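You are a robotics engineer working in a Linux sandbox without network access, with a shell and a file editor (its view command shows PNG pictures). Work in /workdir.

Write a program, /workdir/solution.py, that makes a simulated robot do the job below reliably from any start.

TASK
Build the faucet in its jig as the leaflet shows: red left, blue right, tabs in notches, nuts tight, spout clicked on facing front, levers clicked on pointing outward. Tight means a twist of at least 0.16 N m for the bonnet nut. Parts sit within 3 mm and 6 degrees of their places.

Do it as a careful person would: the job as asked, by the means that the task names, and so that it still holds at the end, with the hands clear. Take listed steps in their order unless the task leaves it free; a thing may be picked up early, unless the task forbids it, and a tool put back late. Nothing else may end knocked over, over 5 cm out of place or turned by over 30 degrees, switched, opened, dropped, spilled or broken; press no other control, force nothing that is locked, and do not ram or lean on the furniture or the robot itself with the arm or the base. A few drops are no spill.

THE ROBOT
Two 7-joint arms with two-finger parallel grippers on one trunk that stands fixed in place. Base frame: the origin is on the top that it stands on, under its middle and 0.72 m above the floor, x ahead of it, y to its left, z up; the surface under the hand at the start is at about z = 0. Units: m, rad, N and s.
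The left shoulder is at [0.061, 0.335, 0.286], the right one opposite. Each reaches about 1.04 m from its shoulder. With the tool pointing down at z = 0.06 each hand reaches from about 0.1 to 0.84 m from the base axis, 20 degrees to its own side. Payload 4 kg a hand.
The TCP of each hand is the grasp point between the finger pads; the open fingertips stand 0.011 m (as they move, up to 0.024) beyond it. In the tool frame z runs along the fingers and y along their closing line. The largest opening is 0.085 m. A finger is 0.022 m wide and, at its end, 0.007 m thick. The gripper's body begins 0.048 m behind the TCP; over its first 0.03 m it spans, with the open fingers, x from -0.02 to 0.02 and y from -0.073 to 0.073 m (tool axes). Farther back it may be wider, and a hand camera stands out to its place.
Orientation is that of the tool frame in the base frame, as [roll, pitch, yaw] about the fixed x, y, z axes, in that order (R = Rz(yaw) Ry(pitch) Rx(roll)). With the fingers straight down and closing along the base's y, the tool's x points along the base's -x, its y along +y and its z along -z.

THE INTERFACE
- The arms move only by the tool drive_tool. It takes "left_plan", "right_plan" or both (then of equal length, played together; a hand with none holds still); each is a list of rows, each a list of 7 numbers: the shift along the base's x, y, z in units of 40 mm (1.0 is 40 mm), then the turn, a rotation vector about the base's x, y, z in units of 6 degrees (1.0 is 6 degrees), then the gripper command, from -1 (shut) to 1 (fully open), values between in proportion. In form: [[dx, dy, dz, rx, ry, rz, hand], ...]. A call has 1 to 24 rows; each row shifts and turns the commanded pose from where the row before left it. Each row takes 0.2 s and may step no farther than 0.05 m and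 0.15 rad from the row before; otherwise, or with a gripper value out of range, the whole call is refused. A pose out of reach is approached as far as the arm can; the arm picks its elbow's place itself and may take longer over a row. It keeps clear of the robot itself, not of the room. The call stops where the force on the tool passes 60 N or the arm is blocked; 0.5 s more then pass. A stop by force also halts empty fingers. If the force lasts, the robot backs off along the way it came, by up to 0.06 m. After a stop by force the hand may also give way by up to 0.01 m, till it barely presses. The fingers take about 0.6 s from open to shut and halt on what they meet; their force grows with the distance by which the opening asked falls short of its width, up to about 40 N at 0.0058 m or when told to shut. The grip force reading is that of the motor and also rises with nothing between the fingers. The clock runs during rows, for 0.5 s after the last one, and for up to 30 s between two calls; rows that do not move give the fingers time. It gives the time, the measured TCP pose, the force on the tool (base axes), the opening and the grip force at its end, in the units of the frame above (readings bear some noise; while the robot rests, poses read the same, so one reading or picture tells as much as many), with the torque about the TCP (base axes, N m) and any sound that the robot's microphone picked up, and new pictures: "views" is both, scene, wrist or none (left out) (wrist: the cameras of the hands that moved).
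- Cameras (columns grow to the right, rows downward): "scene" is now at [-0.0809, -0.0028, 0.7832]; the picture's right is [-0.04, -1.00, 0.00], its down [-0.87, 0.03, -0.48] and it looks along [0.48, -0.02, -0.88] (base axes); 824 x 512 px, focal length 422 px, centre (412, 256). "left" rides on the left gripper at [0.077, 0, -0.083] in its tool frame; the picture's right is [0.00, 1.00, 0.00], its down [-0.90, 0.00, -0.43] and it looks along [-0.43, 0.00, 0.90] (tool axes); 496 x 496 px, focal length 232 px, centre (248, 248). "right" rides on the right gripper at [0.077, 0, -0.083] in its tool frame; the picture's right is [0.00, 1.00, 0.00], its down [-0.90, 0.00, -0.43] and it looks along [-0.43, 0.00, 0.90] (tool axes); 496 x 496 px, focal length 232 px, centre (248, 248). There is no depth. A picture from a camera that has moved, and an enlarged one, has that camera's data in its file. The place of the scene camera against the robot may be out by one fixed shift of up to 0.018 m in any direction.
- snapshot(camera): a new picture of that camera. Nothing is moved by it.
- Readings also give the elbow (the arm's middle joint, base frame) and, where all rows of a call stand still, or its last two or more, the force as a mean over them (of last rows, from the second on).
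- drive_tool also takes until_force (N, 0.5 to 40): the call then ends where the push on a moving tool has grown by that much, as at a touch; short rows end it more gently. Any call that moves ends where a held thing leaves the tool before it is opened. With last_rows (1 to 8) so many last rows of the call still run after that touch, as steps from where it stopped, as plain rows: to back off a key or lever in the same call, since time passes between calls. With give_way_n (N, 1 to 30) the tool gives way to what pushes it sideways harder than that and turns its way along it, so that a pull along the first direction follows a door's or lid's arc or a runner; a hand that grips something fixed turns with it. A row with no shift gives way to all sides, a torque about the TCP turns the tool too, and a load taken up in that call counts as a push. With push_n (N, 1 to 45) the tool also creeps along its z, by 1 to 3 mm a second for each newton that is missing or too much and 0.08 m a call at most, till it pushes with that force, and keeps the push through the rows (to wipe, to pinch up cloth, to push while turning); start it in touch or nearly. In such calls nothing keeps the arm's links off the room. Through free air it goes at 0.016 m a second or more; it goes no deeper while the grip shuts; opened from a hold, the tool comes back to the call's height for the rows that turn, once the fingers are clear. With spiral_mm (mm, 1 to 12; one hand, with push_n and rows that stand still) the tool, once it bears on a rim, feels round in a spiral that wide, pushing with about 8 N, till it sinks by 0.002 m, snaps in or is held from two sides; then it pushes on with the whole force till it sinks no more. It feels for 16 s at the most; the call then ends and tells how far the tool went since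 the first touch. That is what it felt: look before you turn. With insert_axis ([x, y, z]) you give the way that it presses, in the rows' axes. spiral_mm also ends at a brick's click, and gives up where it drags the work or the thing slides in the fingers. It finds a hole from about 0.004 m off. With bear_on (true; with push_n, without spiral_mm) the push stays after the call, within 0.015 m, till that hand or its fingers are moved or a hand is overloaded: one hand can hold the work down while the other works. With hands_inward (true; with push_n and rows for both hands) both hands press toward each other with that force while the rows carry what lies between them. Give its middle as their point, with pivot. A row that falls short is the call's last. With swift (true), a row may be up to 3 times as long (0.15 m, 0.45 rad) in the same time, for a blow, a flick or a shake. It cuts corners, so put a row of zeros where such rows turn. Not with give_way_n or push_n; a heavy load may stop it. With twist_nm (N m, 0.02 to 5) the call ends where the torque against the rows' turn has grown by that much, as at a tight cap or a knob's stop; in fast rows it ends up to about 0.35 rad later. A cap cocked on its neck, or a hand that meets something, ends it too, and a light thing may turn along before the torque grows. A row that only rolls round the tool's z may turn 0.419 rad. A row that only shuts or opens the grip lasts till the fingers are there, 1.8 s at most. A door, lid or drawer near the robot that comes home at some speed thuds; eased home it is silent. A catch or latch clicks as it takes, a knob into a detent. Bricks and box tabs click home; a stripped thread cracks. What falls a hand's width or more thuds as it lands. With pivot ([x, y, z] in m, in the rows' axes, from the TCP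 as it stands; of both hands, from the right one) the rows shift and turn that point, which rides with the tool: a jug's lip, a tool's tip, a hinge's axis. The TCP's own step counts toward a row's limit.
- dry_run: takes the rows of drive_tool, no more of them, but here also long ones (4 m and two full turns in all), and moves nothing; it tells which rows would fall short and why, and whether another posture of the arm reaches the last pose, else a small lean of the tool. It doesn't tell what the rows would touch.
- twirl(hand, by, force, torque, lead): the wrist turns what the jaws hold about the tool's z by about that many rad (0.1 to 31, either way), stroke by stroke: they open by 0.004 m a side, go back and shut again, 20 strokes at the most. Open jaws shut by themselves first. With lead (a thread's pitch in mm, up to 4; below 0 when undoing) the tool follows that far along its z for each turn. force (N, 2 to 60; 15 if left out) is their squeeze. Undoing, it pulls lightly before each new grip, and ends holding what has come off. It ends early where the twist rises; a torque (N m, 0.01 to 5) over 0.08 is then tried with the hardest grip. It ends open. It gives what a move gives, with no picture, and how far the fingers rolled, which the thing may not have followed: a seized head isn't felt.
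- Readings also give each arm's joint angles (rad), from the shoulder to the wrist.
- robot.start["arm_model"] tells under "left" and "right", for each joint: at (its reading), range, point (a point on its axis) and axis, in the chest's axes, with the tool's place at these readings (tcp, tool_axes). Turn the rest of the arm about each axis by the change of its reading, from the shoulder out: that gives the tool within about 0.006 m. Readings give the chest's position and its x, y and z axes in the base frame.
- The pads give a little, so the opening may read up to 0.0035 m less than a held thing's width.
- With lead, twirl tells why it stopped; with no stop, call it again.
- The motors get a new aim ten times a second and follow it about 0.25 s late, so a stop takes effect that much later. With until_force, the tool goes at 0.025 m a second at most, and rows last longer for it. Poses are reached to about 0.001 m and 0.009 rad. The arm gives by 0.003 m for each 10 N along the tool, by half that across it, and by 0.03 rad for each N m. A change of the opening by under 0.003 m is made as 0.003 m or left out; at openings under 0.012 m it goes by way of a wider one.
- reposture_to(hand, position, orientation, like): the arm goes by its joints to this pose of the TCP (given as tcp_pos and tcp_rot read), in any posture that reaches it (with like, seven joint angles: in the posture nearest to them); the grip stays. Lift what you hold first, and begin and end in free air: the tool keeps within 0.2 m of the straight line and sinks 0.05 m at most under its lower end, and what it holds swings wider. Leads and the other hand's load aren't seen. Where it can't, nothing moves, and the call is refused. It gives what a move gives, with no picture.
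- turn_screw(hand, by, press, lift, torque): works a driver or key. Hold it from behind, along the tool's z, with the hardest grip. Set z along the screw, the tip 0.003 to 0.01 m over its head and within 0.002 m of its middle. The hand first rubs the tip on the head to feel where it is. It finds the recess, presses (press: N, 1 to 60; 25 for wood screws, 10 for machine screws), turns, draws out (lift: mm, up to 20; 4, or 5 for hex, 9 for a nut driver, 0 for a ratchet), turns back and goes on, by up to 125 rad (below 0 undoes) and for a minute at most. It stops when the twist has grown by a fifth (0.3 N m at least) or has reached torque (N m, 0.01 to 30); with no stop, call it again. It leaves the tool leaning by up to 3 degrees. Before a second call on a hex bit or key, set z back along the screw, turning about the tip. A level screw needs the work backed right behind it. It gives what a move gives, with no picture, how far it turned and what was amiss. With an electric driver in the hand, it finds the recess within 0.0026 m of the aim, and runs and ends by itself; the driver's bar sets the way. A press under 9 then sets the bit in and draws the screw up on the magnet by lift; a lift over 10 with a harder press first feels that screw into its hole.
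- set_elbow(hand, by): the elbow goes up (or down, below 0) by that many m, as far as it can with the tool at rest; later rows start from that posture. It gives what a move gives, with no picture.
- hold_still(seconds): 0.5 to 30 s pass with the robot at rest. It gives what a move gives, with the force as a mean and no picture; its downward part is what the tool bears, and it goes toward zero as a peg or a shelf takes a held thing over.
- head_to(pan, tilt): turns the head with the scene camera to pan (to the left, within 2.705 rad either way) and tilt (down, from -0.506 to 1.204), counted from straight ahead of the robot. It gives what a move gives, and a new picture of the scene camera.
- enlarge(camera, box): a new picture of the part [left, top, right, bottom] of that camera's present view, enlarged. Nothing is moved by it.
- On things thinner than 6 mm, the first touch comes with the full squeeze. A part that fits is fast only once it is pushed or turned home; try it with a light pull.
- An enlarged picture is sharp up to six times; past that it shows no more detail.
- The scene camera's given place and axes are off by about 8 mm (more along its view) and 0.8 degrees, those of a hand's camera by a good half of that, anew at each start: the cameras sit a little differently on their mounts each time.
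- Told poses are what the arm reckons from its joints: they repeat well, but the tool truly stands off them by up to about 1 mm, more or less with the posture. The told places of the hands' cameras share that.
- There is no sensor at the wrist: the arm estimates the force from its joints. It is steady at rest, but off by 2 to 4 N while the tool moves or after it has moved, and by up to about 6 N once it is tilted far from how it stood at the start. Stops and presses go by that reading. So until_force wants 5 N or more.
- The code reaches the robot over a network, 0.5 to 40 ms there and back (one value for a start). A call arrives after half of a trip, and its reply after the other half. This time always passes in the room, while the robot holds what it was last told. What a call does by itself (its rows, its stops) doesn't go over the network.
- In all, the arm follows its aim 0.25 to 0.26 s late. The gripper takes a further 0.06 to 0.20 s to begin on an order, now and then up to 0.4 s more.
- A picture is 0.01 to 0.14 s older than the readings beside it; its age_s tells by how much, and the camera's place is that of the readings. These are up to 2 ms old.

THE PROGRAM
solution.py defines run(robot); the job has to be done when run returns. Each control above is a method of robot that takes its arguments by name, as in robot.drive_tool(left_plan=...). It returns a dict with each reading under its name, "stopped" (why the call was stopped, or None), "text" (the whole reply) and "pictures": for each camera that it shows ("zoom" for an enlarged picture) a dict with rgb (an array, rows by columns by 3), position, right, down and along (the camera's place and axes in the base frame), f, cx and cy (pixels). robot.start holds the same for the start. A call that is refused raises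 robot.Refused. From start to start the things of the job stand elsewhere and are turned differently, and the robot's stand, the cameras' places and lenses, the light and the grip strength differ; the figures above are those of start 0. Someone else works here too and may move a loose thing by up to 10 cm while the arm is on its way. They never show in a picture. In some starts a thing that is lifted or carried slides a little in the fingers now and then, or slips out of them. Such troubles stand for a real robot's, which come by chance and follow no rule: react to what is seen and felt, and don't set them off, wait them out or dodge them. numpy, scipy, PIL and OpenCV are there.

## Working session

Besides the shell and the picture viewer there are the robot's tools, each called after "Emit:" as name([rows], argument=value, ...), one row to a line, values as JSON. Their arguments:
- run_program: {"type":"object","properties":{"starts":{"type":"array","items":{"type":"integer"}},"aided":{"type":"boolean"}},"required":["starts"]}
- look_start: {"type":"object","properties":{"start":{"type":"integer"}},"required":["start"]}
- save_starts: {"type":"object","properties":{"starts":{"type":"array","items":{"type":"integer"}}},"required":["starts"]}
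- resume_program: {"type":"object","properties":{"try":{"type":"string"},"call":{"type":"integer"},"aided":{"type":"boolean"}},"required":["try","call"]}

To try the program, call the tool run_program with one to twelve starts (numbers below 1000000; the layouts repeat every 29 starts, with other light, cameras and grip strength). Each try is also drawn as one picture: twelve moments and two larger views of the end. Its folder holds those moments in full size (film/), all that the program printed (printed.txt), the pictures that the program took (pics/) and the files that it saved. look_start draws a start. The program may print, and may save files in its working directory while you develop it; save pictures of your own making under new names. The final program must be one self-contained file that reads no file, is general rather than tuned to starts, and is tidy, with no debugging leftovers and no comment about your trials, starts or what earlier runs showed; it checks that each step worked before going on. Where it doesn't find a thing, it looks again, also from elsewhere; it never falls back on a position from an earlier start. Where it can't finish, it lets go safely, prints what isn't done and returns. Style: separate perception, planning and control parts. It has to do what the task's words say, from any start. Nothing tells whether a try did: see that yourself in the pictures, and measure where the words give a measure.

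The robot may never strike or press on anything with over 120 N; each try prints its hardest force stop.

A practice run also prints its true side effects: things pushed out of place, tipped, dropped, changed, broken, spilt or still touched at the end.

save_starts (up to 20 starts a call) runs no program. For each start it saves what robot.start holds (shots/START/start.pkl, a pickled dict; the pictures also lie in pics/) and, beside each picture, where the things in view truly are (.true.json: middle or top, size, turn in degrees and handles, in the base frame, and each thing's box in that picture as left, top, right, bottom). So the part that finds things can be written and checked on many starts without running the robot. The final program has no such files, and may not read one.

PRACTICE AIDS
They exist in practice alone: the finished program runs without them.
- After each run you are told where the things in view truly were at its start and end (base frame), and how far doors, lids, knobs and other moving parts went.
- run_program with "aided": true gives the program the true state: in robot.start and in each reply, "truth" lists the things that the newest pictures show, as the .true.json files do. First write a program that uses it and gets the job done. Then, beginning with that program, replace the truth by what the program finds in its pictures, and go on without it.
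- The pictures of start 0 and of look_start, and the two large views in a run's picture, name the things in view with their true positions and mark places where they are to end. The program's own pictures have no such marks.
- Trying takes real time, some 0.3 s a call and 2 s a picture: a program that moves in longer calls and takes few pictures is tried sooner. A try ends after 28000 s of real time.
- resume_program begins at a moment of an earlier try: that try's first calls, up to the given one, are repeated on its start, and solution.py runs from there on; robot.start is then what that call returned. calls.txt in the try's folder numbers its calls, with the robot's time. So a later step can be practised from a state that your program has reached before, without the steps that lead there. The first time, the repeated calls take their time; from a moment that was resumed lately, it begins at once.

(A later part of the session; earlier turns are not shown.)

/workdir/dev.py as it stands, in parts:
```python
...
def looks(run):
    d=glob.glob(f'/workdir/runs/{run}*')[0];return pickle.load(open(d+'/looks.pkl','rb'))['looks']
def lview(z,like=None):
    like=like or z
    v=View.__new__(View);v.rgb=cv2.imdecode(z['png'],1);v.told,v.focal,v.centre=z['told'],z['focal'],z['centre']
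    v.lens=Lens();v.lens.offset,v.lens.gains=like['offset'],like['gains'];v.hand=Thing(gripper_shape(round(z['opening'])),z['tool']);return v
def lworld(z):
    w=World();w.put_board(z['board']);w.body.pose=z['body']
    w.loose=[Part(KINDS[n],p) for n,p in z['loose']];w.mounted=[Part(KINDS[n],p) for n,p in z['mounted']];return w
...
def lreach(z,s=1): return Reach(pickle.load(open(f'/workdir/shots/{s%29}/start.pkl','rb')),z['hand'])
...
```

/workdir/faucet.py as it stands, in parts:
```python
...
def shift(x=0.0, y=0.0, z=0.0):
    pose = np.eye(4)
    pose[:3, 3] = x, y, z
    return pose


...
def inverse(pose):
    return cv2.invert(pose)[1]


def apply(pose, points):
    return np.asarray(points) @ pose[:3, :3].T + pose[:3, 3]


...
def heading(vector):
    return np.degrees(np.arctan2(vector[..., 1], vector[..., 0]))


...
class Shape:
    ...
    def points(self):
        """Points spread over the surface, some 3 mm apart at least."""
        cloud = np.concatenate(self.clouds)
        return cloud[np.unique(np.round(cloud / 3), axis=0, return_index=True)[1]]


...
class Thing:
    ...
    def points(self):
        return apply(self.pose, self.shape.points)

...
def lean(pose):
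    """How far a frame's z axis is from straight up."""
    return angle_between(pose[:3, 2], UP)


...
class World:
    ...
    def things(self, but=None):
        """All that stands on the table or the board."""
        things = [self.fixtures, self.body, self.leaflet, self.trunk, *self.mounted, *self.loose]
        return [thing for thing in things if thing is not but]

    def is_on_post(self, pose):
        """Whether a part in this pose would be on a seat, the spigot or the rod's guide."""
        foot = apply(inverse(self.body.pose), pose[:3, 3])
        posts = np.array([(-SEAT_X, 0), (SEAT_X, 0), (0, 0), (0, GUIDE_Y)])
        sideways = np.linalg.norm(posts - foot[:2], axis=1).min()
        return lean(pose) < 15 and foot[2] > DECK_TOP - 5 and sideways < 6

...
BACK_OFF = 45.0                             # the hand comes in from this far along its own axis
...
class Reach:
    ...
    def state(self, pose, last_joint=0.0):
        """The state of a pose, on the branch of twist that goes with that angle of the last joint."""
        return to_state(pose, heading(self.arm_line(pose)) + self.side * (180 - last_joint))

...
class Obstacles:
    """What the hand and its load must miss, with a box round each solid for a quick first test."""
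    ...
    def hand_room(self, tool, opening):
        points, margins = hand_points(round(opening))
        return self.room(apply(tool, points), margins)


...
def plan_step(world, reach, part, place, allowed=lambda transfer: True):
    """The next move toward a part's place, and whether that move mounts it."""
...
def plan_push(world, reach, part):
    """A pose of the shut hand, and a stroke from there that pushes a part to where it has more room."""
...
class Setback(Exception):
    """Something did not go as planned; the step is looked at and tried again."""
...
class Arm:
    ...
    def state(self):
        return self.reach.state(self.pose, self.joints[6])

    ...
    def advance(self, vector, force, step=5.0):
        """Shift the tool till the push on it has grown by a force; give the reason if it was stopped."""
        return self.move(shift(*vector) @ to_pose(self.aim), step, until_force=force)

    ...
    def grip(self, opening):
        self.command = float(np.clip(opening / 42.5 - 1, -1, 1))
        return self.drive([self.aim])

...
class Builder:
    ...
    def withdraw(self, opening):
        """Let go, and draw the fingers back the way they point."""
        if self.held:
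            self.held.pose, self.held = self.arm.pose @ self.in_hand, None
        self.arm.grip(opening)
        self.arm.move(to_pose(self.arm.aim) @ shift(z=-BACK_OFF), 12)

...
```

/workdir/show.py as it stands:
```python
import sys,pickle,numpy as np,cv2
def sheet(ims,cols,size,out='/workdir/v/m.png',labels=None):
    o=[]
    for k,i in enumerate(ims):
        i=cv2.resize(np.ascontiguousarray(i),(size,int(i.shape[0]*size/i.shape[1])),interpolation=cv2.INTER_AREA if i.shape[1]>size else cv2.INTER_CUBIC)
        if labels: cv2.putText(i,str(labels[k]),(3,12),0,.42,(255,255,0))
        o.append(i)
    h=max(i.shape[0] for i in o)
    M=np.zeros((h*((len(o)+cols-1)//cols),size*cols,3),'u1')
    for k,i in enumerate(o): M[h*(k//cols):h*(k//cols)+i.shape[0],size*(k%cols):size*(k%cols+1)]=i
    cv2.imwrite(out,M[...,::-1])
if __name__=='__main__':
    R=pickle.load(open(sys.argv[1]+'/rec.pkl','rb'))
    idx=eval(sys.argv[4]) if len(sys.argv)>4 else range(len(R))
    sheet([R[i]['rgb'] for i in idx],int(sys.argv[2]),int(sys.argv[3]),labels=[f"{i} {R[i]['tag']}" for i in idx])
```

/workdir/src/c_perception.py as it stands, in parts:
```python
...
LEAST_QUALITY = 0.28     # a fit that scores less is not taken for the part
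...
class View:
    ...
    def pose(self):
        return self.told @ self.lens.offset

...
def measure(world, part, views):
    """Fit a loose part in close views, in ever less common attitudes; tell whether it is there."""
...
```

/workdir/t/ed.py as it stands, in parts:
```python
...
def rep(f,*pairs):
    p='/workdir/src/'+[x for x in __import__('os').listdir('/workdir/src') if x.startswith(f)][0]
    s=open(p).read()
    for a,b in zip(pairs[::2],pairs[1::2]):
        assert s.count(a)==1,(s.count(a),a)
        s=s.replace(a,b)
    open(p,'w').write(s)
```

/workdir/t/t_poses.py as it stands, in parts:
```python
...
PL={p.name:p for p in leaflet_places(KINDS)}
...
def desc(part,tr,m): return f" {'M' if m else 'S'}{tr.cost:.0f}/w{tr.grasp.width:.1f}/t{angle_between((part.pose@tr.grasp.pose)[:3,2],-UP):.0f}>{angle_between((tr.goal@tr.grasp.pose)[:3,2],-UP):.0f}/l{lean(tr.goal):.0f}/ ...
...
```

```bash
cd /workdir && sed -n 330,617p src/c_perception.py
```

```text
    """Whether a thing would rest on something and stand in nothing, give or take."""
    if world.is_on_post(thing.pose):
        return True
    others, points = [other for other in others if other is not world.leaflet], thing.points
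    gap = min(-world.sinking(thing), *(other.distance(points).min() for other in others))
    return gap < 3 * leeway and not any(overlap(thing, other, leeway) for other in others)


def locate(world, kind, views, poses, radius, heights, others):
    """The best fit of a kind of part near the poses and among the other things, as (quality, part)."""
    if not views or not poses:
        return 0.0, None
    pixel = max(0.6, kind.shape.radius / 50)
    heights, depth = (heights, 3) if len(views) > 1 else ([0], 0.5)
    evidence = [Evidence(view, apply(poses[0], kind.shape.middle), pixel) for view in views]
    found = search(kind.shape, poses, evidence, grid(radius, max(1.5 * pixel, radius / 12), heights),
                   others if radius < 5 else (), lambda thing: world.sinking(thing, -radius - 2) - 4.2)
    best = 0.0, None
    for thing in itertools.islice((t for t in found[:10] if could_lie(world, t, others, 3.5)), 3):
        part = Part(kind, thing.pose)
        share = fit(part, views, [3, 3, depth, 6, 6, 10], others, start=2.5 * pixel)
        sinking = world.sinking(part, -6)
        if sinking > 2.5:
            back = views[0].eye + views[-1].eye - 2 * part.middle
            part.pose = shift(*back * (sinking - 0.5) / back[2]) @ part.pose
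            share = fit(part, views, [2, 2, 0.2, 3, 3, 5], others, start=1.5)
        if kind.reversible and lean(part.pose) > 90:
            part.pose = part.pose @ shift(z=kind.shape.high[2]) @ turn(x=180)
        if lean(part.pose) < 10:
            upright = Part(kind, placed(levelled(part.pose), 0))
            upright.pose[:3, 3] = part.middle - upright.middle
            upright_share = fit(upright, views, [2, 2, depth, 0.05, 0.05, 5], others, start=1.0)
            if upright_share > 0.93 * share:
                part, share = upright, upright_share
        share *= np.sqrt(likeness(part, evidence, np.zeros((1, 3)), others)[1][0])
        if share > best[0] and could_lie(world, part, others, 2):
            best = share, part
    return best


def unexplained(view, world, things, on_jig=True):
    """A mask of the pixels that show none of the things, nor the board's rim.

    With on_jig, only the outline of the jig and of the body's deck is left out.
    """
    mask = np.ones(view.rgb.shape[:2], np.uint8)
    for thing in [*things, view.hand]:
        for (solid, _), cloud in zip(thing.shape.pieces, thing.shape.clouds):
            if on_jig and thing in (world.fixtures, world.body) and solid.stretch >= SEAT_X:
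                continue
            cloud = apply(thing.pose, cloud).reshape(solid.grid.shape)
            bends = [cloud[:, k:k + 5] for k in range(0, cloud.shape[1] - 1, 4)]
            for piece in bends if solid.half else [cloud]:
                piece = piece[(piece - view.eye) @ view.pose[:3, 2] > 45]
                if len(piece) > 2:
                    cv2.fillConvexPoly(mask, cv2.convexHull(view.project(piece).astype(np.int32)), 0)
    for thing in (world.board, world.fixtures, world.body):
        edges = thing.shape.edges[thing.shape.creases]
        ends = apply(thing.pose, edges[:, None, :3] + edges[:, None, 3:6] * [[-0.5], [0.5]])
        cv2.polylines(mask, view.project(ends[view.covers(ends).any(1)]).astype(np.int32), False, 0, 2)
    return cv2.erode(mask, np.ones((5, 5), np.uint8))


def nudged(thing, angles):
    """The thing's pose, turned about its middle by these angles round each of the axes."""
    return [shift(*thing.middle) @ turn(*vector) @ shift(*-thing.middle) @ thing.pose
            for vector in itertools.product(angles, repeat=3)]


def sift(world, kind, views, place, others):
    """Like locate, for a part near a place that may lie or lean in any attitude; from coarse to fine."""
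    if not views:
        return 0.0, None
    shape, size, tilts = kind.shape, kind.shape.radius, range(11, 180, 22)
    families = [(tilt, around(round(16 * np.sin(np.radians(tilt)))), kind.spins) for tilt in tilts]
    poses = [world.resting(shape, attitude, place) for attitude in attitudes(*families)]
    moves = grid(6 + 0.7 * size, size / 14, np.arange(0, 65, size / 7))
    weights = [0.4 + 0.6 * unexplained(view, world, others) for view in views]
    for step, count, pixel in ((10, 40, size / 22), (5, 10, size / 35)):
        evidence = [Evidence(view, place, pixel, weight) for view, weight in zip(views, weights)]
        found = (thing for thing in search(shape, poses, evidence, moves)
                 if could_lie(world, thing, others, 0.8 * step))
        poses = [pose for thing in itertools.islice(found, count) for pose in nudged(thing, (-step, 0, step))]
        moves = grid(size / 7, size / 24, np.linspace(-size, size, 5) / 7)
    return locate(world, kind, views, poses, 8, np.arange(-12, 13, 4), others)


def measure(world, part, views):
    """Fit a loose part in close views, in ever less common attitudes; tell whether it is there."""
    kind, others = part.kind, world.things(but=part)
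    share, best, heights = 0.0, part, np.arange(-12, 13, 2.4)

    def tries():
        for turns, radius in ((kind.rests, 9), (kind.rests + kind.tumbles, 20)):
            poses = [placed(pose, part.middle - pose[:3, :3] @ kind.shape.middle) for pose in turns]
            yield locate(world, kind, views, [part.pose, *poses], radius, heights, others)
        yield locate(world, kind, views, nudged(best, range(-24, 25, 12)), 9, heights, others)
        if share < 0.45:
            yield sift(world, kind, views, best.middle, others)

    for seen in tries():
        share, best = seen if seen[0] > share + 0.01 else (share, best)
        if share > 0.6:
            break
    if share > 1.1 * LEAST_QUALITY:
        part.pose = best.pose
    return share > 1.1 * LEAST_QUALITY


def find_board(world, views, radius, yaws, pixel):
    """Search for the board with its jig round its present pose; tell how well it matches."""
    kit = joined(world.board, world.fixtures, world.body)
    evidence = [Evidence(view, kit.middle, pixel) for view in views]
    kit = search(kit.shape, [kit.pose @ turn(z=yaw) for yaw in yaws], evidence, grid(radius, 1.5 * pixel))[0]
    fit(kit, views, [10, 10, 0.01, 0.01, 0.01, 3], start=2 * pixel)
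    world.put_board(kit.pose)
    return likeness(kit, evidence, np.zeros((1, 3)))[1][0]


def balance_colours(world, views):
    """Set the lens's gains so that the mat is grey."""
    spots = apply(world.board.pose, grid(340, 15) + [0, 0, MAT_TOP])
    spots = spots[world.floor(spots) > 0]
    colours = 1.0 + np.concatenate([sample(view.rgb, view.project(spots)[None])[0][view.covers(spots)]
                                    for view in views])
    views[0].lens.gains = (1 / np.median(colours / colours.mean(1, keepdims=True), axis=0)).astype(np.float32)


def calibrate(world, close_views, wide_views):
    """Fit the camera's offset on its mount together with the body, then the board; tell how well."""
    lens, body = close_views[0].lens, world.body
    rows, moves = [], []
    for view in close_views:
        found = search(body.shape, [body.pose], [Evidence(view, body.middle, 0.8)], grid(24, 1.2))[0]
        ray = body.middle - view.eye
        rows.append(np.c_[np.eye(2), -np.c_[np.eye(2), -ray[:2] / ray[2]] @ view.pose[:3, :3]])
        moves.append((found.middle - body.middle)[:2])
    rows, moves = np.concatenate(rows), np.concatenate(moves)
    errors = np.linalg.solve(rows.T @ rows + 0.02 * np.eye(5), rows.T @ moves)
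    body.pose, lens.offset = shift(*errors[:2]) @ body.pose, lens.offset @ shift(*errors[2:])
    for start in (3, 1):
        share = fit(body, close_views + wide_views, [3, 3, 0.3, 0.05, 0.05, 2], start=start, lens=lens)
    world.put_board(levelled(placed(body.pose, body.pose[:3, 3] * [1, 1, 0])) @ inverse(JIG), with_body=False)
    board = joined(world.board, world.fixtures)
    fit(board, wide_views, [2, 2, 0.01, 0.01, 0.01, 1.5], [body], start=4)
    world.put_board(board.pose, with_body=False)
    return share


def align_lens(world, view, seeming):
    """Fit a camera's offset on its mount to the measured board, which seemed to have another pose."""
    view.lens.offset = inverse(view.told) @ world.board.pose @ inverse(seeming) @ view.told
    for start in (6, 3):
        fit(joined(world.board, world.fixtures, world.body), [view], [0.01] * 6, start=start, lens=view.lens)


def leads(world, colour, views, masks, count, level=28):
    """The places on the table at which the views show most of a colour that no known thing accounts for.

    Steel mirrors what is round it, so for steel any edge counts, but for long ones like the table's.
    """
    square = np.array([[0, 0], [0, 1], [1, 0], [1, 1]])
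    corners = np.concatenate([view.on_level(square * view.rgb.shape[1::-1], level) for view in views])
    low, high = np.clip([corners.min(0), corners.max(0)], [-200, -550, 0], [950, 550, 0])
    cells = np.dstack([*np.meshgrid(np.arange(low[0], high[0], 1.5), np.arange(low[1], high[1], 1.5))])
    cells = np.dstack([cells, np.full(cells.shape[:2], level)])
    cells[world.is_over_jig(cells), 2] = DECK_TOP + 4
    total, seen = np.zeros(cells.shape[:2], np.float32), np.full(cells.shape[:2], 0.3, np.float32)
    for view, mask in zip(views, masks):
        if colour == STEEL:
            signs = ramp(np.sqrt(view.gradients[..., 0] + view.gradients[..., 2]), 0.03, 0.09)
        else:
            signs = view.materials()[colour]
        total += sample(signs * mask, view.project(cells))
        seen += view.covers(cells)
    strength = cv2.GaussianBlur(total / seen, (0, 0), 7 if colour == STEEL else 4)
    strength -= np.maximum(*[cv2.morphologyEx(strength, cv2.MORPH_OPEN, np.ones(line))
                             for line in ((1, 111), (111, 1))])
    strength *= (np.abs(apply(inverse(world.board.pose), cells)[..., :2] - [0, -110]) < [405, 270]).all(-1)
    places = []
    while len(places) < count and strength.max() > 0.03:
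        place = cells.reshape(-1, 3)[strength.argmax()]
        strength[np.linalg.norm(cells - place, axis=2) < 26] = 0
        places.append(place)
    return places


def best_pair(views, point):
    """Of the views that show a point, the two that show it best and from different sides."""
    def badness(view):
        hidden = view.hand.hides(point[None], view.eye)[0]
        return np.linalg.norm(view.eye - point) / 300 + (not view.covers(point, 35)) + 2 * hidden

    def sameness(view):
        return ramp(angle_between(view.eye - point, views[0].eye - point), 20, 0)

    views = sorted([view for view in views if view.covers(point)], key=badness)
    return views[:1] + sorted(views[1:], key=lambda view: badness(view) + sameness(view))[:1]


def still_there(world, views, part):
    """Whether wide views show a part where it was last seen, as far as they can tell."""
    pair = best_pair(views, part.middle)
    share, _ = locate(world, part.kind, pair, [part.pose], 2, [0], world.things(but=part))
    return not pair or share > 0.8 * LEAST_QUALITY


def spot_parts(world, views, wanted, fallen=False, leaning=False):
    """Find the wanted kinds of part in wide views; give those found.

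    The board's holders are looked at first. With `fallen`, the parts may lie on any side,
    with their colour hidden, and on the jig too; with `leaning` as well, in any attitude at all.
    """
    wanted, found = list(wanted), []

    def is_new(part):
        phantoms = [phantom for phantom in world.phantoms if phantom.kind is part.kind]
        return not any(overlap(part, other) for other in found + phantoms)

    def accept(candidates):
        for share, part in sorted(candidates, key=lambda item: -item[0]):
            if share > LEAST_QUALITY and part.kind in wanted and is_new(part):
                found.append(part)
                wanted.remove(part.kind)

    def in_holder(kind, holder):
        pose = world.board.pose @ holder
        pair = best_pair(views, apply(pose, kind.shape.middle))
        share, part = locate(world, kind, pair, [pose], 2, [0], world.things())
        return (share, part) if part and np.linalg.norm(part.pose[:3, 3] - pose[:3, 3]) < 4 else (0, None)

    def at_lead(kind, place):
        if leaning:
            return sift(world, kind, best_pair(views, place), place, world.things() + found)
        poses = [world.resting(kind.shape, pose, place) for pose in kind.rests + kind.tumbles * fallen]
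        on_jig = fallen and world.fixtures.distance(np.r_[place[:2], 28][None])[0] < 15
        return locate(world, kind, best_pair(views, place), poses, 6 + 0.6 * kind.shape.radius,
                      np.arange(-12, 65 if on_jig else 13, 4), world.things() + found)

    accept([in_holder(kind, holder) for kind in dict.fromkeys(wanted) for holder in kind.holders])
    for colours in [(RED, BLUE, BRASS, WHITE)] + [(STEEL,)] * (1 if leaning else 2):
        masks = [unexplained(view, world, world.things() + found, fallen) for view in views if wanted]
        candidates = []
        for colour in colours:
            sought = [kind for kind in wanted if kind.colour == colour or fallen and colour == STEEL]
            count = len(sought) + 1 + (colour == STEEL) + fallen
            places = leads(world, colour, views, masks, count) if sought else []
            candidates += [at_lead(kind, place) for place in places for kind in dict.fromkeys(sought)]
        accept(candidates)
    return found


def refit_body(world, views, but=None):
    """Fit the body with what is fast on it, as it can shift a little in the jig."""
    fast = [part for part in world.mounted if part.fast and part is not but]
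    faucet, others = joined(world.body, *fast), {*world.loose, *world.mounted, but} - {*fast, None}
    share = fit(faucet, views, [1, 1, 0.1, 0.02, 0.02, 0.7], others, start=1.5, landmark=True)
    world.put_body(faucet.pose)
    return share


def slid_things(part, views, width):
    """The part as it may have slid, swung or spun between the pads, best match first."""
    pinch, found = views[0].hand.pose @ shift(z=fingertip(width) - 8), []
    evidence = [Evidence(view, part.middle, max(0.4, part.shape.radius / 90)) for view in views]
    pad = apply(pinch, list(itertools.product((-8, 0, 8), [width / 2 - 1], range(-26, 8, 3))))
    steps = np.array(list(itertools.product(np.arange(-3, 3.1, 0.75), [0], np.arange(-6, 6.1, 0.75))))
    changes = [(swing, 0) for swing in np.arange(-45.5, 46, 3.5)] + [(0, spin) for spin in range(-18, 19, 4)]
    slides = (0, -12, 12, -24, 24) if len(views) > 1 else (0, 10)
    for (swing, spin), slide in itertools.product(changes, slides):
        swung = pinch @ turn(y=swing) @ shift(z=slide)
        thing = Thing(part.shape, swung @ inverse(pinch) @ part.pose @ turn(z=spin))
        if thing.distance(pad).min() < 5:
            moves = steps @ swung[:3, :3].T
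            scores = likeness(thing, evidence, moves)[0] * (1 - abs(slide) / 300 - abs(swing) / 400)
            found.append((scores.max(), Thing(part.shape, shift(*moves[scores.argmax()]) @ thing.pose)))
    return [thing for _, thing in sorted(found, key=lambda item: -item[0])]


def fit_in_hand(part, views, width):
    """Fit a held part; tell how well it shows. Only edges count, as the hand's shadow changes the colours."""
    tool, others = views[0].hand.pose, slid_things(part, views, width)[:4]
    share = fit(part, views, [0.7, 0.3, 1.2, 1.0, 2.5, 1.5], start=1.2, axes=tool)
    for slid in others:
        slid_share = fit(slid, views, [1.5, 0.3, 3, 1.0, 4, 3], start=1.2, axes=tool) - 0.06
        if slid_share > share:
            part.pose, share = slid.pose, slid_share
    return share
```

```bash
cd /workdir/t && cat ed.py && cat > e56.py <<'EOF'
from ed import rep
rep('e', '''        if self.held and ('left the tool' in (stopped or '') or self.arm.opening < self.width - 5):
            self.world.loose.remove(self.held)
            self.held = None
            raise Setback('the part slipped out of the fingers')
''', '''        """Notice a slip. The fingers may have caught the part further on, or have shut on something else."""
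        arm, world, part = self.arm, self.world, self.held
        if not part or 'left the tool' not in (stopped or '') and arm.opening > self.width - 5:
            return
        arm.grip(0)
        if arm.opening > 2:
            room, _ = Obstacles(world, world.things(but=part)).hand_room(arm.pose, arm.opening)
            if room > 2 and not world.is_on_post(arm.pose @ self.in_hand):
                self.width = arm.opening
                raise Setback('the part slid between the fingers')
            self.withdraw(self.width + 6)
        world.loose.remove(part)
        self.held = None
        raise Setback('the part slipped out of the fingers')
''',
'''        flat = np.ptp(part.points[:, 2]) < 7 and apply(tool, tips)[2] > part.points[:, 2].min()
        stopped = arm.advance((BACK_OFF + 4 * flat) * tool[:3, 2], 9)
        if stopped and np.linalg.norm(arm.pose[:3, 3] - tool[:3, 3]) > 2.5 + 2 * flat:
''', '''        flat = np.ptp(part.points[:, 2]) < 15 and 0 < apply(tool, tips)[2] - part.points[:, 2].min() < 4
        stopped = arm.advance((BACK_OFF + 7 * flat) * tool[:3, 2], 9)
        if stopped and (inverse(arm.pose) @ tool)[2, 3] > 2.5 + 2 * flat:
''',
'ATTEMPTS = 14 ', 'ATTEMPTS = 20 ')
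rep('d', '(6, 3.5)):', '(6, 3.5, 1.6)):',
'+ 0.3 * np.arange(len(rooms) - 1)', '+ 2 * np.sqrt(np.arange(len(rooms) - 1))',
'''    push: float = 0        # the force with which the fingers that hold it may push it on, N
''', '''    push: float = 0        # the force with which the fingers that hold it may push it on, N
    play: float = 0        # how far it can wobble when it is home
''',
'''        return sideways < 3 and -3.5 < height < highest and leaning < 6 and abs(turned) < 5
''', '''        return sideways < 3 + self.play and leaning < 6 + self.play and -3.5 < height < highest and abs(turned) < 5
''',
'entry=24, engaged=6)', 'entry=24, engaged=6, play=2)')
rep('b', '''    def is_over_jig(self, points):''', '''    def is_in_holder(self, part):
        return any(np.linalg.norm((part.pose - self.board.pose @ holder)[:3, 3]) < 4 for holder in part.kind.holders)

    def is_over_jig(self, points):''')
rep('c', '''    if share > 1.1 * LEAST_QUALITY:
        part.pose = best.pose
    return share > 1.1 * LEAST_QUALITY
''', '''    is_there = share > (0.8 if world.is_in_holder(best) else 1.1) * LEAST_QUALITY
    if is_there:
        part.pose = best.pose
    return is_there
''',
'''if part and np.linalg.norm(part.pose[:3, 3] - pose[:3, 3]) < 4 else''', '''if part and world.is_in_holder(part) else''')
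EOF
python e56.py && cd .. && ./build.sh && cat build.sh && cat t/t_poses.py | head -70 && cat t/t_push.py | head -60
```

```text
import sys
def rep(f,*pairs):
    p='/workdir/src/'+[x for x in __import__('os').listdir('/workdir/src') if x.startswith(f)][0]
    s=open(p).read()
    for a,b in zip(pairs[::2],pairs[1::2]):
        assert s.count(a)==1,(s.count(a),a)
        s=s.replace(a,b)
    open(p,'w').write(s)
#!/bin/sh
# ./build.sh: faucet.py and a dev solution.py; ./build.sh final: the clean solution.py
cd /workdir; cat src/[a-z]_*.py > faucet.py
if [ "$1" = final ]; then cp faucet.py solution.py; else cat faucet.py tail.py > solution.py; fi
from dev import *
PL={p.name:p for p in leaflet_places(KINDS)}
D={**pickle.load(open('t/poses0.pkl','rb')),**pickle.load(open('t/poses1.pkl','rb'))}
def desc(part,tr,m): return f" {'M' if m else 'S'}{tr.cost:.0f}/w{tr.grasp.width:.1f}/t{angle_between((part.pose@tr.grasp.pose)[:3,2],-UP):.0f}>{angle_between((tr.goal@tr.grasp.pose)[:3,2],-UP):.0f}/l{lean(tr.goal):.0f}/g{(tr.opening-tr.grasp.width)/2:.0f},{(tr.release-tr.grasp.width)/2:.0f}"
if __name__=='__main__':
  for n in sorted(D)[int(sys.argv[1])::2]:
    z,pl,s=D[n];w=lworld(z);part=w.loose[-1];t0=time.time();tr,m=plan_step(w,lreach(z,s),part,PL[pl])
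    print(n,tr and desc(part,tr,m)+' turned %.0f'%PL[pl].error(w,tr.goal)[3],'%.0fs'%(time.time()-t0),flush=True)
from t_poses import *
N=['104_rod','108_rod','128_rod','122_nut','110_cartridge','112_cartridge','121_ring']
for n in N[int(sys.argv[1])::2]:
    z,pl,s=D['031_'+n];w=lworld(z);part=w.loose[-1];R=lreach(z,s)
    for k in range(3):
        t0=time.time();p=plan_push(w,R,part)
        print(n,apply(inverse(w.body.pose),part.middle),p and (R.state(p[0]),p[1]@w.body.pose[:3,:3]),'%.0fs'%(time.time()-t0),flush=True)
        if not p: break
        part.pose=shift(*p[1])@part.pose;tr,m=plan_step(w,R,part,PL[pl]);print('   ->',tr and desc(part,tr,m),flush=True)
        if tr: break
```

```bash
cd /workdir && export OPENBLAS_NUM_THREADS=1 PYTHONPATH=$PYTHONPATH:/workdir:/workdir/t && (timeout 560 python t/t_poses.py 0 > t/o0.txt 2>&1 & timeout 560 python t/t_poses.py 1 > t/o1.txt 2>&1; wait; cat t/o0.txt t/o1.txt | sort); cat t/t_case.py | head -30; cat dev.py | head -70
```

```text
031_103_spout  M19/w20.8/t19>60/l0/g7,7 turned -90 1s
031_104_rod  S16/w4.4/t5>5/l85/g5,7 turned 0 22s
031_104_spout  M17/w20.8/t30>50/l0/g7,7 turned 0 2s
031_108_rod None 40s
031_108_spout  S25/w21.2/t25>25/l103/g7,7 turned 36 48s
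031_110_cartridge None 52s
031_110_spout  M10/w20.8/t44>50/l0/g3,3 turned 0 3s
031_112_cartridge None 52s
031_116_ring  M4/w23.2/t0>0/l0/g7,7 turned 0 0s
031_121_ring  S11/w23.2/t0>0/l0/g7,7 turned 0 8s
031_122_nut None 15s
031_122_ring  M9/w23.2/t0>0/l0/g5,7 turned 0 1s
031_122_rod  M1/w13.6/t8>0/l0/g7,7 turned 0 0s
031_128_rod None 28s
031_128_spout  M11/w20.8/t61>60/l0/g7,7 turned 0 0s
from dev import *
import faucet
sys.path.insert(0,'t');from vc import C
PL={p.name:p for p in leaflet_places(KINDS)}
V=int(__import__('os').environ.get('V',0))
ol,oc=faucet.leads,faucet.locate
def ld(w,c,*a): r=ol(w,c,*a);V and print('   leads',c,[p.round().tolist() for p in r]);return r
def lc(*a,**k):
    r=oc(*a,**k)
    if V and r[1]: print('    loc',round(r[0],2),r[1].middle,round(lean(r[1].pose)))
    return r
faucet.leads=ld;faucet.locate=lc
if __name__=='__main__':
  ims=[]
  for n in C:
    if not any(a in n for a in sys.argv[1:]): continue
    c=pickle.load(open(f't/cases/{n}.pkl','rb'));k=PL[c['place']].kind
    for r in range(0,len(c['wide']),6):
        Z=c['wide'][r:r+6];w=lworld(Z[-1]);w.loose=[p for p in w.loose if p.kind is not k or np.linalg.norm(p.middle-C[n])>60 and k.name in('bell','nut')]
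        T=[t for z in Z for t in z['truth'] if NAME.get(t['name'])==k.name];t=min(T,key=lambda t:np.linalg.norm(np.array(t['centre'])*1000-C[n])) if T else None
        views=[lview(z) for z in Z];t0=time.time();f=spot_parts(w,views,[k],True) or spot_parts(w,views,[k],True,True)
        print(n,r,t and (t['centre'],t['tilt']),'->',[(p.middle.round(1).tolist(),round(lean(p.pose))) for p in f],'%.0fs'%(time.time()-t0),flush=True)
        if f: ims.append(overlay(best_pair(views,f[0].middle)[0],f,w.things(),S=2,crop=(f[0].middle,k.shape.radius+25)))
  if ims: pickle.dump(ims,open("t/any%s.pkl"%__import__("os").environ.get("O",0),"wb"))
import sys,pickle,time;sys.path.insert(0,'/workdir')
from faucet import *
from show import sheet
np.set_printoptions(precision=2,suppress=True,linewidth=170)
def load(run): return pickle.load(open(f'/workdir/runs/{run}/rec.pkl','rb'))
def mkview(z,lens):
    hand=None
    if 'tp' in z:
        T=np.eye(4);T[:3,:3]=z['tR'];T[:3,3]=z['tp']*1000;hand=Thing(gripper_shape(round(z.get('opening',.085)*1000)),T)
    return View(z,lens,hand)
def overlay(view,things,blockers=(),S=1,col=(0,255,0),crop=None):
    im=cv2.resize(view.rgb,None,fx=S,fy=S,interpolation=cv2.INTER_CUBIC)
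    for t in things:
        o=Outline(t,view,[b for b in blockers if b is not t],count=int(500*S))
        for u in view.project(apply(t.pose,o.points)):
            cv2.circle(im,tuple(np.round(((u+.5)*S-.5)*16).astype(int)),8,col,-1,cv2.LINE_AA,4)
    if crop is not None:
        u=(view.project(crop[0])*S).astype(int);h=int(crop[1]/view.pixel_size(crop[0])*S)
        im=np.pad(im,((h,h),(h,h),(0,0)))[max(u[1],0):u[1]+2*h,max(u[0],0):u[0]+2*h]
    return im
KINDS=make_kinds()
NAME={'red valve cartridge':'red cartridge','blue valve cartridge':'blue cartridge','packing ring':'ring','bonnet nut':'nut','handle bell':'bell','spout collar':'collar','lift rod':'rod','gooseneck spout':'spout','red dot lever':'red lever','blue dot lever':'blue lever'}
YAW0={'red cartridge':90,'blue cartridge':90,'spout':-90,'red lever':180}
def terr(name,thing,t):
    per={'nut':60,'cartridge':180,'lever':360,'spout':360}.get(name.split()[-1]);tilt=angle_between(thing.pose[:3,2],UP)
    yaw=wrap(heading(thing.pose[:3,0])-t['yaw']-YAW0.get(name,0),per) if per and t['tilt']<45 else 0
    return np.r_[thing.middle-np.array(t['centre'])*1000,tilt-t['tilt'],yaw]
def tpose(name,t):
    P=turn(z=t['yaw']+YAW0.get(name,0));return placed(P,np.array(t['centre'])*1000-apply(P,KINDS[name].shape.middle))
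def gains(views,board):
    c=[]
    for v in views:
        P=apply(board.pose,np.array(list(itertools.product(range(-300,301,20),range(-120,121,20),[12.]))));P=P[v.covers(P)]
        c.append(sample(v.rgb,v.project(P)[None])[0])
    c=np.concatenate(c).astype(float);m=np.median(c/c.mean(1,keepdims=True),0);return (1/m).astype('f4'),np.median(c,0)
import glob
def looks(run):
    d=glob.glob(f'/workdir/runs/{run}*')[0];return pickle.load(open(d+'/looks.pkl','rb'))['looks']
def lview(z,like=None):
    like=like or z
    v=View.__new__(View);v.rgb=cv2.imdecode(z['png'],1);v.told,v.focal,v.centre=z['told'],z['focal'],z['centre']
    v.lens=Lens();v.lens.offset,v.lens.gains=like['offset'],like['gains'];v.hand=Thing(gripper_shape(round(z['opening'])),z['tool']);return v
def lworld(z):
    w=World();w.put_board(z['board']);w.body.pose=z['body']
    w.loose=[Part(KINDS[n],p) for n,p in z['loose']];w.mounted=[Part(KINDS[n],p) for n,p in z['mounted']];return w
def held(z): return Part(KINDS[z['held'][0]],z['tool']@z['held'][1])
def lreach(z,s=1): return Reach(pickle.load(open(f'/workdir/shots/{s%29}/start.pkl','rb')),z['hand'])
def truth_of(z,name,near):
    T=[t for t in z['truth'] if NAME.get(t['name'])==name];return min(T,key=lambda t:np.linalg.norm(np.array(t['centre'])*1000-near))
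```

```bash
cd /workdir && export OPENBLAS_NUM_THREADS=1 PYTHONPATH=$PYTHONPATH:/workdir:/workdir/t && ls runs | tail -15 && LOOKS=1 ./lg.sh "032*start130" "cannot get at" 6 | head -20; LOOKS=1 ./lg.sh "032*start139" "cannot get at" 6 | head -20; cat lg.sh; cat tail.py
```

```text
031_start122
031_start125
031_start128
032_start130
032_start131
032_start133
032_start135
032_start139
032_start140
032_start141
032_start143
032_start145
032_start150
032_start152
032_start154
#!/bin/bash
# lg.sh run from-pattern [lines] : compact log
f=$(ls -d /workdir/runs/$1*|head -1)/log.txt
grep -v "settle a\|dry_run every\|refit_body${LOOKS:+XX}" $f | { [ -n "$LOOKS" ] && cat || grep -v "<look"; } | sed 's/stopped in row [0-9]* ([a-z]* hand): //; s/the force on the tool changed by.*/TOUCH/; s/drive_tool //; s/  */ /g; s/\[ /[/g' | cut -c1-170 | sed -n "/$2/,\$p" | head -${3:-60}


# ---- dev tail ----
import pickle, time, sys, os, traceback
np.set_printoptions(precision=1, suppress=True, linewidth=200)
_D = dict(depth=0, calls=0, looks=[], truth=None, b=None, t0=time.time(), wait=0.0, f=None, marks=[])
_NAME = {'red cartridge':'red valve cartridge','blue cartridge':'blue valve cartridge','ring':'packing ring','nut':'bonnet nut','bell':'handle bell','collar':'spout collar','rod':'lift rod','spout':'gooseneck spout','red lever':'red dot lever','blue lever':'blue dot lever'}
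_YAW0 = {'red cartridge':90,'blue cartridge':90,'spout':-90,'red lever':180}
def _log(*a):
    if _D['f'] is None: _D['f'] = open('log.txt', 'w')
    _D['f'].write('%4d ' % _D['calls'] + ' ' * _D['depth'] + ' '.join(str(round(x, 2)) if isinstance(x, (float, np.floating)) else str(x) for x in a) + '\n'); _D['f'].flush()
def _pp(p): return np.r_[p[:3, 3], lean(p), heading(p[:3, 0])]
def _terr(part, pose=None):
    T = [t for t in _D['truth'] or [] if t['name'] == _NAME[part.kind.name]]
    if not T: return ''
    p = Thing(part.shape, part.pose if pose is None else pose); n = part.kind.name
    t = min(T, key=lambda t: np.linalg.norm(np.array(t['centre']) * 1000 - p.middle))
    per = {'nut':60,'cartridge':180,'lever':360,'spout':360}.get(n.split()[-1])
    yaw = wrap(heading(p.pose[:3, 0]) - t['yaw'] - _YAW0.get(n, 0), per) if per and t['tilt'] < 45 else 0
    return 'ERR' + str(np.r_[p.middle - np.array(t['centre']) * 1000, lean(p.pose) - t['tilt'], yaw])
class _Proxy:
    def __init__(s, r): s._r = r; s.start = r.start; s.Refused = r.Refused; _D['truth'] = r.start.get('truth')
    def __getattr__(s, n):
        f = getattr(s._r, n)
        def call(**k):
            t = time.time(); _D['calls'] += 1
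            try: r = f(**k)
            except Exception as e: _log('REFUSED', n, e); raise
            _D['wait'] += time.time() - t
            if r.get('pictures') and 'truth' in r: _D['truth'] = r['truth']
            if n == 'dry_run': _log('dry_run', r['text'][:300].replace('\n', ' | '))
            elif n != 'enlarge':
                if n == 'drive_tool' and sys._getframe(2).f_code.co_name == 'grip' and sys._getframe(3).f_code.co_name == 'take': _log('grip', r[_D['b'].arm.hand + '_opening'] * 1000)
                h = k.get('hand') or ('left' if 'left_plan' in k else 'right')
                b = _D['b']
                if b and b.arm and h == b.arm.hand:
                    el = np.array(r[h + '_elbow']) * 1000; P = shift(*np.array(r[h + '_tcp_pos']) * 1000); P[:3, :3] = Rotation.from_euler('xyz', r[h + '_tcp_rot']).as_matrix(); sw = b.arm.reach.swivel(P, el)
                    if n == 'set_elbow': _log('ELBOW set from', _D.get('sw'), 'to', sw, el, 'moved', (P - b.arm.pose)[:3, 3])
                    _D['sw'] = sw
                    _D.setdefault('q', []).append((_D['calls'], n, P, np.degrees(r[h + '_joint angles']), sw, el))
                    if el[0] < _D.get('elx', -60) - 15: _D['elx'] = el[0]; _log('ELBOW back', el, sw, P[:3, 3])
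                ex = [l for l in r['text'].splitlines() if l.startswith('heard') or 'reach' in l or 'felt' in l or 'note' in l]
                if n != 'set_elbow' and (r.get('stopped') or ex or len(k) > 1):
                    _log('.', n, {a: b for a, b in k.items() if 'plan' not in a and a not in ('hand', 'insert_axis')}, 't', r['time_s'], np.array(r[h + '_tcp_pos']) * 1000, 'F', np.array(r[h + '_ft_force']), 'w', r[h + '_opening'] * 1000, str(r.get('stopped'))[:70], [e[:150] for e in ex] or '')
            return r
        return call
def _wrap(owner, name, before=None, after=None):
    f = getattr(owner, name) if owner else globals()[name]
    def g(*a, **k):
        if before: _log(name, *before(*a, **k))
        _D['depth'] += bool(before); t = time.process_time()
        try: r = f(*a, **k)
        except Setback as e:
            if not getattr(e, 'seen', 0): e.seen = 1; _log('SETBACK', name, e)
            raise
        except Exception as e:
            if not getattr(e, 'seen', 0): e.seen = 1; _log('CRASH', traceback.format_exc()[-1500:])
            raise
        finally: _D['depth'] -= bool(before)
        if after:
            x = after(r, *a, **k)
            if x is not None: _log('<' + name, *x, '(%.1fs)' % (time.process_time() - t) if time.process_time() - t > 1 else '')
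        return r
    setattr(owner, name, g) if owner else globals().__setitem__(name, g)
def _snap(b):
    w = b.world
    return dict(board=w.board.pose.copy(), body=w.body.pose.copy(), loose=[(p.kind.name, p.pose.copy()) for p in w.loose], mounted=[(p.kind.name, p.pose.copy()) for p in w.mounted],
                held=b.held and (b.held.kind.name, b.in_hand.copy()), offset=b.arm.lens.offset.copy(), gains=b.arm.lens.gains.copy(), hand=b.arm.hand, filled=[p.name for p in b.filled], calls=_D['calls'])
def _look(v, arm, *a, **k):
    tag = [f.name for f in traceback.extract_stack() if f.name not in ('g', '_look')][-4:]
    _D['looks'].append(dict(png=cv2.imencode('.png', v.rgb, [16, 1])[1], told=v.told, focal=v.focal, centre=v.centre, tool=arm.pose, opening=arm.opening, tag=tag, truth=_D['truth'], **_snap(_D['b'])))
    return [len(_D['looks']) - 1, arm.state]
_wrap(Arm, 'look', after=_look)
_init = Builder.__init__
def _binit(s, r): _init(s, r); _D['b'] = s
Builder.__init__ = _binit
def _mark(b, place): _D['marks'].append(_snap(b)); return [place.name, '=' * 20, 't', b.arm.reply['time_s'], 'cpu', time.process_time(), 'wait', _D['wait']]
_wrap(Builder, 'fill', before=_mark)
for _n in ('survey', 'inspect', 'examine', 'take', 'set_down', 'carry', 'insert', 'drive_home', 'press', 'rework', 'make_safe', 'learn_kit', 'review', 'make_room', 'push_along', 'look_on', 'build', 'finish'):
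    if hasattr(Builder, _n): _wrap(Builder, _n, before=lambda *a, **k: [])
_wrap(Builder, 'take', after=lambda r, b, p, t: ['opening', b.arm.opening, 'of', t.grasp.width])
_wrap(Builder, 'examine', after=lambda r, b, p, pl, *a: [r, "off place", np.array(pl.error(b.world, p.pose)), 'fast', p.fast, _terr(p)])
_wrap(Builder, 'push_on', after=lambda r, b, pl, *a: ['at', np.array(pl.error(b.world, b.arm.pose @ b.in_hand))])
_wrap(Builder, 'hold_at', after=lambda r, b, pose: ['miss', (b.arm.pose @ b.in_hand - pose)[:3, 3], rotation_vector(b.arm.pose @ b.in_hand @ inverse(pose))])
_wrap(None, "locate", after=lambda r, w, kind, views, *a, **k: [kind.name, r[0], *([_pp(r[1].pose), _terr(r[1])] if r[1] else [])])
_wrap(None, 'sift', before=lambda w, k, v, p, *a: [k.name, p])
_wrap(None, 'plan_push', after=lambda r, w, reach, p: [r and reach.state(r[0]), r and r[1], _pp(p.pose)])
_wrap(None, 'find_board', after=lambda r, w, *a: [r, _pp(w.board.pose)])
_wrap(None, 'calibrate', after=lambda r, w, c, *a: [r, _pp(w.body.pose), _pp(w.board.pose), c[0].lens.offset[:3, 3], rotation_vector(c[0].lens.offset)])
_wrap(None, 'align_lens', after=lambda r, w, v, *a: [v.lens.offset[:3, 3], rotation_vector(v.lens.offset)])
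_wrap(None, 'refit_body', after=lambda r, w, *a, **k: [r, _pp(w.body.pose)])
_wrap(None, 'spot_parts', before=lambda *a, **k: [], after=lambda r, *a, **k: [[p.kind.name for p in r]])
_wrap(None, 'quality', after=lambda r, p, *a, **k: [r, _pp(p.pose), _terr(p) if isinstance(p, Part) else ''] if sys._getframe(2).f_code.co_name != 'fit_in_hand' else None)
def _fih(r, p, v, *a):
    c = inverse(v[0].hand.pose) @ p.pose @ inverse(_D['b'].in_hand); o = _D['b'].in_hand[:3, 3]
    _D.setdefault('head', []).extend((len(_D['looks']) - 1, cv2.imencode('.png', h.rgb)[1], h.told, h.focal, h.centre, h.lens.offset) for h in v[1:])
    return [len(v), r, 'change', apply(c, o) - o, rotation_vector(c), _terr(p)]
_wrap(None, 'fit_in_hand', after=_fih)
def _ps(r, w, reach, p, *a):
    t = r[0]
    return ['mounts', r[1], 'cost', t.cost, 'w', t.grasp.width, 'lean', lean(t.goal), 'open', t.opening, t.release, reach.state(p.pose @ t.grasp.pose), reach.state(t.goal @ t.grasp.pose)] if t else ['NONE']
_wrap(Arm, 'take_easy_posture', before=lambda a: [a.joints.round(), a.state], after=lambda r, a: [r, a.joints.round(), a.state])
_wrap(None, 'plan_step', after=_ps)
_wrap(None, 'plan_route', after=lambda r, *a: None if r is not None else ['NONE', a[2], a[3]])
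_mv = Arm.move
def _move(arm, pose, *a, **k):
    if sys._getframe(1).f_code.co_name == 'bear_down':
        r = _mv(arm, pose, *a, **k); _log('bear aim', arm.aim[:3], 'at', arm.pose[:3, 3], 'F', arm.force, r or ''); return r
    if sys._getframe(1).f_code.co_name != 'settle': return _mv(arm, pose, *a, **k)
    p0, a0 = arm.pose, to_pose(arm.aim); r = _mv(arm, pose, *a, **k); p1 = arm.pose
    _log('settle asked', (pose - a0)[:3, 3].round(1), rotation_vector(pose @ inverse(a0)), 'got', (p1 - p0)[:3, 3], rotation_vector(p1 @ inverse(p0)), 'lag', (p1 - pose)[:3, 3], rotation_vector(p1 @ inverse(pose)))
    return r
Arm.move = _move
_ch = Builder.check_hold
def _check_hold(b, stopped):
    try: _ch(b, stopped)
    except Setback: _log('SLIP at', b.arm.state, 'in', [f.name for f in traceback.extract_stack() if f.name != 'g'][-5:-1]); raise
Builder.check_hold = _check_hold
_run = run
def run(robot):
    try:
        if os.path.exists('/workdir/hook.py'): exec(open('/workdir/hook.py').read(), globals())
        _run(_Proxy(robot))
    except Exception: _log(traceback.format_exc()); print(traceback.format_exc()[-600:])
    finally:
        import resource; _log('RSS', resource.getrusage(0).ru_maxrss // 1024)
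        _log('END cpu', time.process_time(), 'wait', _D['wait'], 'real', time.time() - _D['t0'])
        pickle.dump(dict(looks=_D['looks'], marks=_D['marks'], q=_D.get('q'), head=_D.get('head')), open('looks.pkl', 'wb'))
```

```bash
cd /workdir && export OPENBLAS_NUM_THREADS=1 PYTHONPATH=$PYTHONPATH:/workdir:/workdir/t && for s in 130 139; do grep -n "plan_step NONE\|<look \|<plan_push" runs/032_start$s/log.txt | grep -B1 -A1 "NONE" | cut -c1-150 | head -24; echo; done
```

```text
2002:1589    <look 346 [289.2 -57.3 185.1  -0.3  -0.1 239.9] 
2006:1589   <plan_step NONE (21.6s)
2008:1589    <plan_push [476.1  -9.6  38.    0.   24.   90. ] [-43.   0.   0.] [469.2   5.7  12.5  84.2 138.8] (24.1s)
--
2016:1602    <look 348 [488.1  84.7 184.5  -0.1  -0.1  89.9] 
2020:1602   <plan_step NONE (25.4s)
2022:1602    <plan_push [437.5  -3.3  39.  -12.    0.  270. ] [-35.   0.   0.] [446.2  22.7  13.3  84.3 -65. ] (10.4s)
--
2030:1617    <look 350 [238.2 -51.3 184.9   0.    0.1 239.8] 
2034:1617   <plan_step NONE (25.2s)
2036:1617    <plan_push [348.4   8.1  38.4  -0.  -12.   90. ] [11. -0.  0.] [433.1  25.7  15.4  86.9 -84.1] (11.8s)
--
2043:1629    <look 352 [506.2 103.6 183.8  -0.1   0.   90.1] 
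2049:1629   <plan_step NONE (25.7s)
2051:1629    <plan_push [351.7   7.8  38.1  -0.  -12.   90. ] [11. -0.  0.] [435.6  26.8  13.1  86.1 161.4] (11.6s)
--
2058:1641    <look 354 [509.7 103.6 184.   -0.1   0.1  89.8] 
2064:1641   <plan_step NONE (26.1s)
2066:1641    <plan_push [353.3   6.9  38.1  -0.  -12.  270. ] [11. -0.  0.] [ 436.8   26.6   13.8   86.2 -132.4] (12.3s)
--
2074:1655    <look 356 [270.2 -42.2 184.2   0.    0.1 239.9] 
2080:1655   <plan_step NONE (25.3s)
2082:1655    <plan_push [427.7   3.5  42.3  -8.5  -8.5 270. ] [-131.     0.1    0. ] [ 437.5   26.3   17.6   86.5 -101.1] (4.1s)
--

143: 109    <look 26 [ 468.9  118.8  184.3   -0.2    0.3 -240.3] 
145: 109   <plan_step NONE (48.2s)
148: 111     <look 27 [ 438.   104.7  185.1   -0.1    0.2 -240.3] 
--
169: 137    <look 32 [ 276.8   20.9  184.6   -0.2   -0.1 -150.3] 
173: 137   <plan_step NONE (42.3s)
175: 137    <plan_push [ 378.2    8.    41.2   16.9   17.  -269.9] [123.    0.2   0. ] [395.2   3.   21.8  89.7 126.3] (7.6s)
--
811: 716    <look 148 [ 234.6   -8.2  185.8    0.2   -0.1 -240.2] 
815: 716   <plan_step NONE (27.7s)
817: 716    <plan_push [305.4  48.6  40.3   0.  -24.   45.1] [ 30.5 -30.4   0. ] [296.1  25.2  13.2  85.   12.4] (14.4s)
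--
825: 732    <look 150 [ 410.  -133.9  184.4    0.1   -0.1  -30.2] 
829: 732   <plan_step NONE (26.1s)
831: 732    <plan_push [ 323.2   19.9   38.2   -6.2  -23.2 -104.9] [33.8 -9.   0. ] [321.4 -13.7  15.5  87.  103.7] (17.7s)
--
838: 744    <look 152 [ 432.4  -91.1  184.5    0.1   -0.1 -120.2] 
844: 744   <plan_step NONE (23.7s)
846: 744    <plan_push [ 348.3    1.5   39.3    8.5    8.5 -269.9] [35.   0.1  0. ] [347.8 -25.7  14.3  86.9  80. ] (7.5s)
--
854: 757    <look 154 [ 262.8   51.5  184.5   -0.1    0.  -240.2] 
858: 757   <plan_step NONE (21.3s)
860: 757    <plan_push [ 371.3   -3.5   39.3    8.5    8.5 -269.9] [131.    0.2   0. ] [358.3 -25.7  13.   86.   88.9] (3.8s)
--
```

```bash
cd /workdir && export OPENBLAS_NUM_THREADS=1 PYTHONPATH=$PYTHONPATH:/workdir:/workdir/t && cat > t/t_rod2.py <<'EOF'
from t_poses import *
s,idx={'0':(130,[346,348,350,352,356]),'1':(139,[148,150,152,154])}[sys.argv[1]]
L=looks(f'032_start{s}')
for i in idx:
    z=L[i+1];w=lworld(z);part=[p for p in w.loose if p.kind.name=='rod'][0];R=lreach(z,s)
    # undo the push's shift: re-measure
    views=[lview(L[i-1]),lview(L[i])];part.pose=[p for n,p in L[i]['loose'] if n=='rod'][0];measure(w,part,views)
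    print(s,i,apply(inverse(w.body.pose),part.middle),heading(part.pose[:3,2]),lean(part.pose),flush=True)
    for k in range(3):
        t0=time.time();tr,m=plan_step(w,R,part,PL['lift rod']);print('   ->',tr and desc(part,tr,m),'%.0fs'%(time.time()-t0),flush=True)
        if tr: break
        p=plan_push(w,R,part);print('   push',p and (R.state(p[0]),p[1]@w.body.pose[:3,:3]),flush=True)
        if not p: break
        part.pose=shift(*p[1])@part.pose
EOF
(timeout 570 python t/t_rod2.py 0 > t/o0.txt 2>&1 & timeout 570 python t/t_rod2.py 1 > t/o1.txt 2>&1; wait; cat t/o0.txt t/o1.txt)
```

```text
130 346 [-12.91  71.61  16.85] -156.82925797013544 84.16012234176085
   -> None 50s
   push (array([476.12,  -9.6 ,  38.  ,   0.02,  24.  ,  89.96]), array([43.  ,  0.32, -0.  ]))
   -> None 35s
   push (array([435.49,  -4.65,  38.97, -12.  ,   0.01, 269.96]), array([35.  ,  0.26, -0.  ]))
   ->  M8/w13.6/t24>60/l0/g7,7 2s
130 348 [ 4.19 64.31 17.  ] -140.08530923805233 84.10006741112736
   -> None 45s
   push (array([437.44,  -3.22,  38.97, -12.  ,   0.01, 269.96]), array([35.  ,  0.26, -0.  ]))
   -> None 34s
   push (array([398.8 ,  -8.12,  38.  ,  -0.02, -24.  ,  89.96]), array([131.  ,   0.98,  -0.  ]))
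   ->  M8/w13.6/t24>60/l0/g7,7 1s
130 350 [22.35 54.27 17.75] -152.97545268409363 86.91735470699129
   -> None 34s
   push (array([348.44,   8.09,  38.39,  -0.01, -12.  ,  89.96]), array([-11.  ,  -0.08,   0.  ]))
   -> None 40s
   push (array([359.44,   8.08,  38.39,  -0.01, -12.  , 269.96]), array([-11.  ,  -0.08,   0.  ]))
   -> None 38s
   push (array([368.88,   5.56,  39.58,  -8.49,  -8.48, 269.96]), array([-27. ,  -0.2,   0. ]))
130 352 [19.05 54.54 16.  ] -150.70036328428364 86.04383497242209
   -> None 31s
   push (array([351.74,   7.8 ,  38.13,  -0.01, -12.  , 269.96]), array([-19.  ,  -0.14,   0.  ]))
   -> None 40s
   push (array([372.18,   5.27,  39.33,  -8.49,  -8.48, 269.96]), array([-19.  ,  -0.14,   0.  ]))
   -> None 32s
139 148 [-45.65 102.16  16.85] 22.592976573166016 85.03419055848866
   -> None 41s
   push (array([305.39,  48.55,  40.33,   0.04, -24.  ,  45.09]), array([ 30.05, -30.76,   0.01]))
   -> None 39s
   push (array([316.82,   9.68,  38.  ,   0.04, -24.  , -89.91]), array([51.  , -0.59,  0.13]))
   -> None 27s
   push (array([ 368.47,    4.83,   38.97,   12.  ,    0.02, -269.91]), array([27.  , -0.31,  0.07]))
139 150 [-28.1   74.63  17.73] 42.84124081597029 86.98158533753961
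   -> None 31s
   push (array([ 323.22,   19.92,   38.22,   -6.18,  -23.19, -104.91]), array([33.7 , -9.45,  0.07]))
   -> None 38s
   push (array([ 357.23,    0.28,   39.55,    8.47,    8.5 , -269.91]), array([35.  , -0.41,  0.09]))
   -> None 32s
   push (array([404.37,   9.83,  38.22,  -0.04,  24.  , -89.91]), array([130.99,  -1.52,   0.34]))
139 152 [-6.34 66.53 16.66] 51.95745111491211 86.85796434955864
   -> None 43s
   push (array([ 348.28,    1.47,   39.33,    8.47,    8.5 , -269.91]), array([35.  , -0.41,  0.09]))
   -> None 36s
   push (array([ 382.31,    1.52,   39.33,    8.5 ,   -8.47, -269.91]), array([35.  , -0.41,  0.09]))
   -> None 25s
   push (array([ 424.43,    5.07,   38.  ,   -0.04,   24.  , -269.91]), array([114.99,  -1.34,   0.3 ]))
139 154 [13.56 55.27 16.23] 30.483444291620057 86.07627535925914
   -> None 40s
   push (array([ 371.31,   -3.52,   39.33,    8.47,    8.5 , -269.91]), array([130.99,  -1.52,   0.34]))
   ->  S13/w13.6/t4>4/l86/g7,7 23s
```

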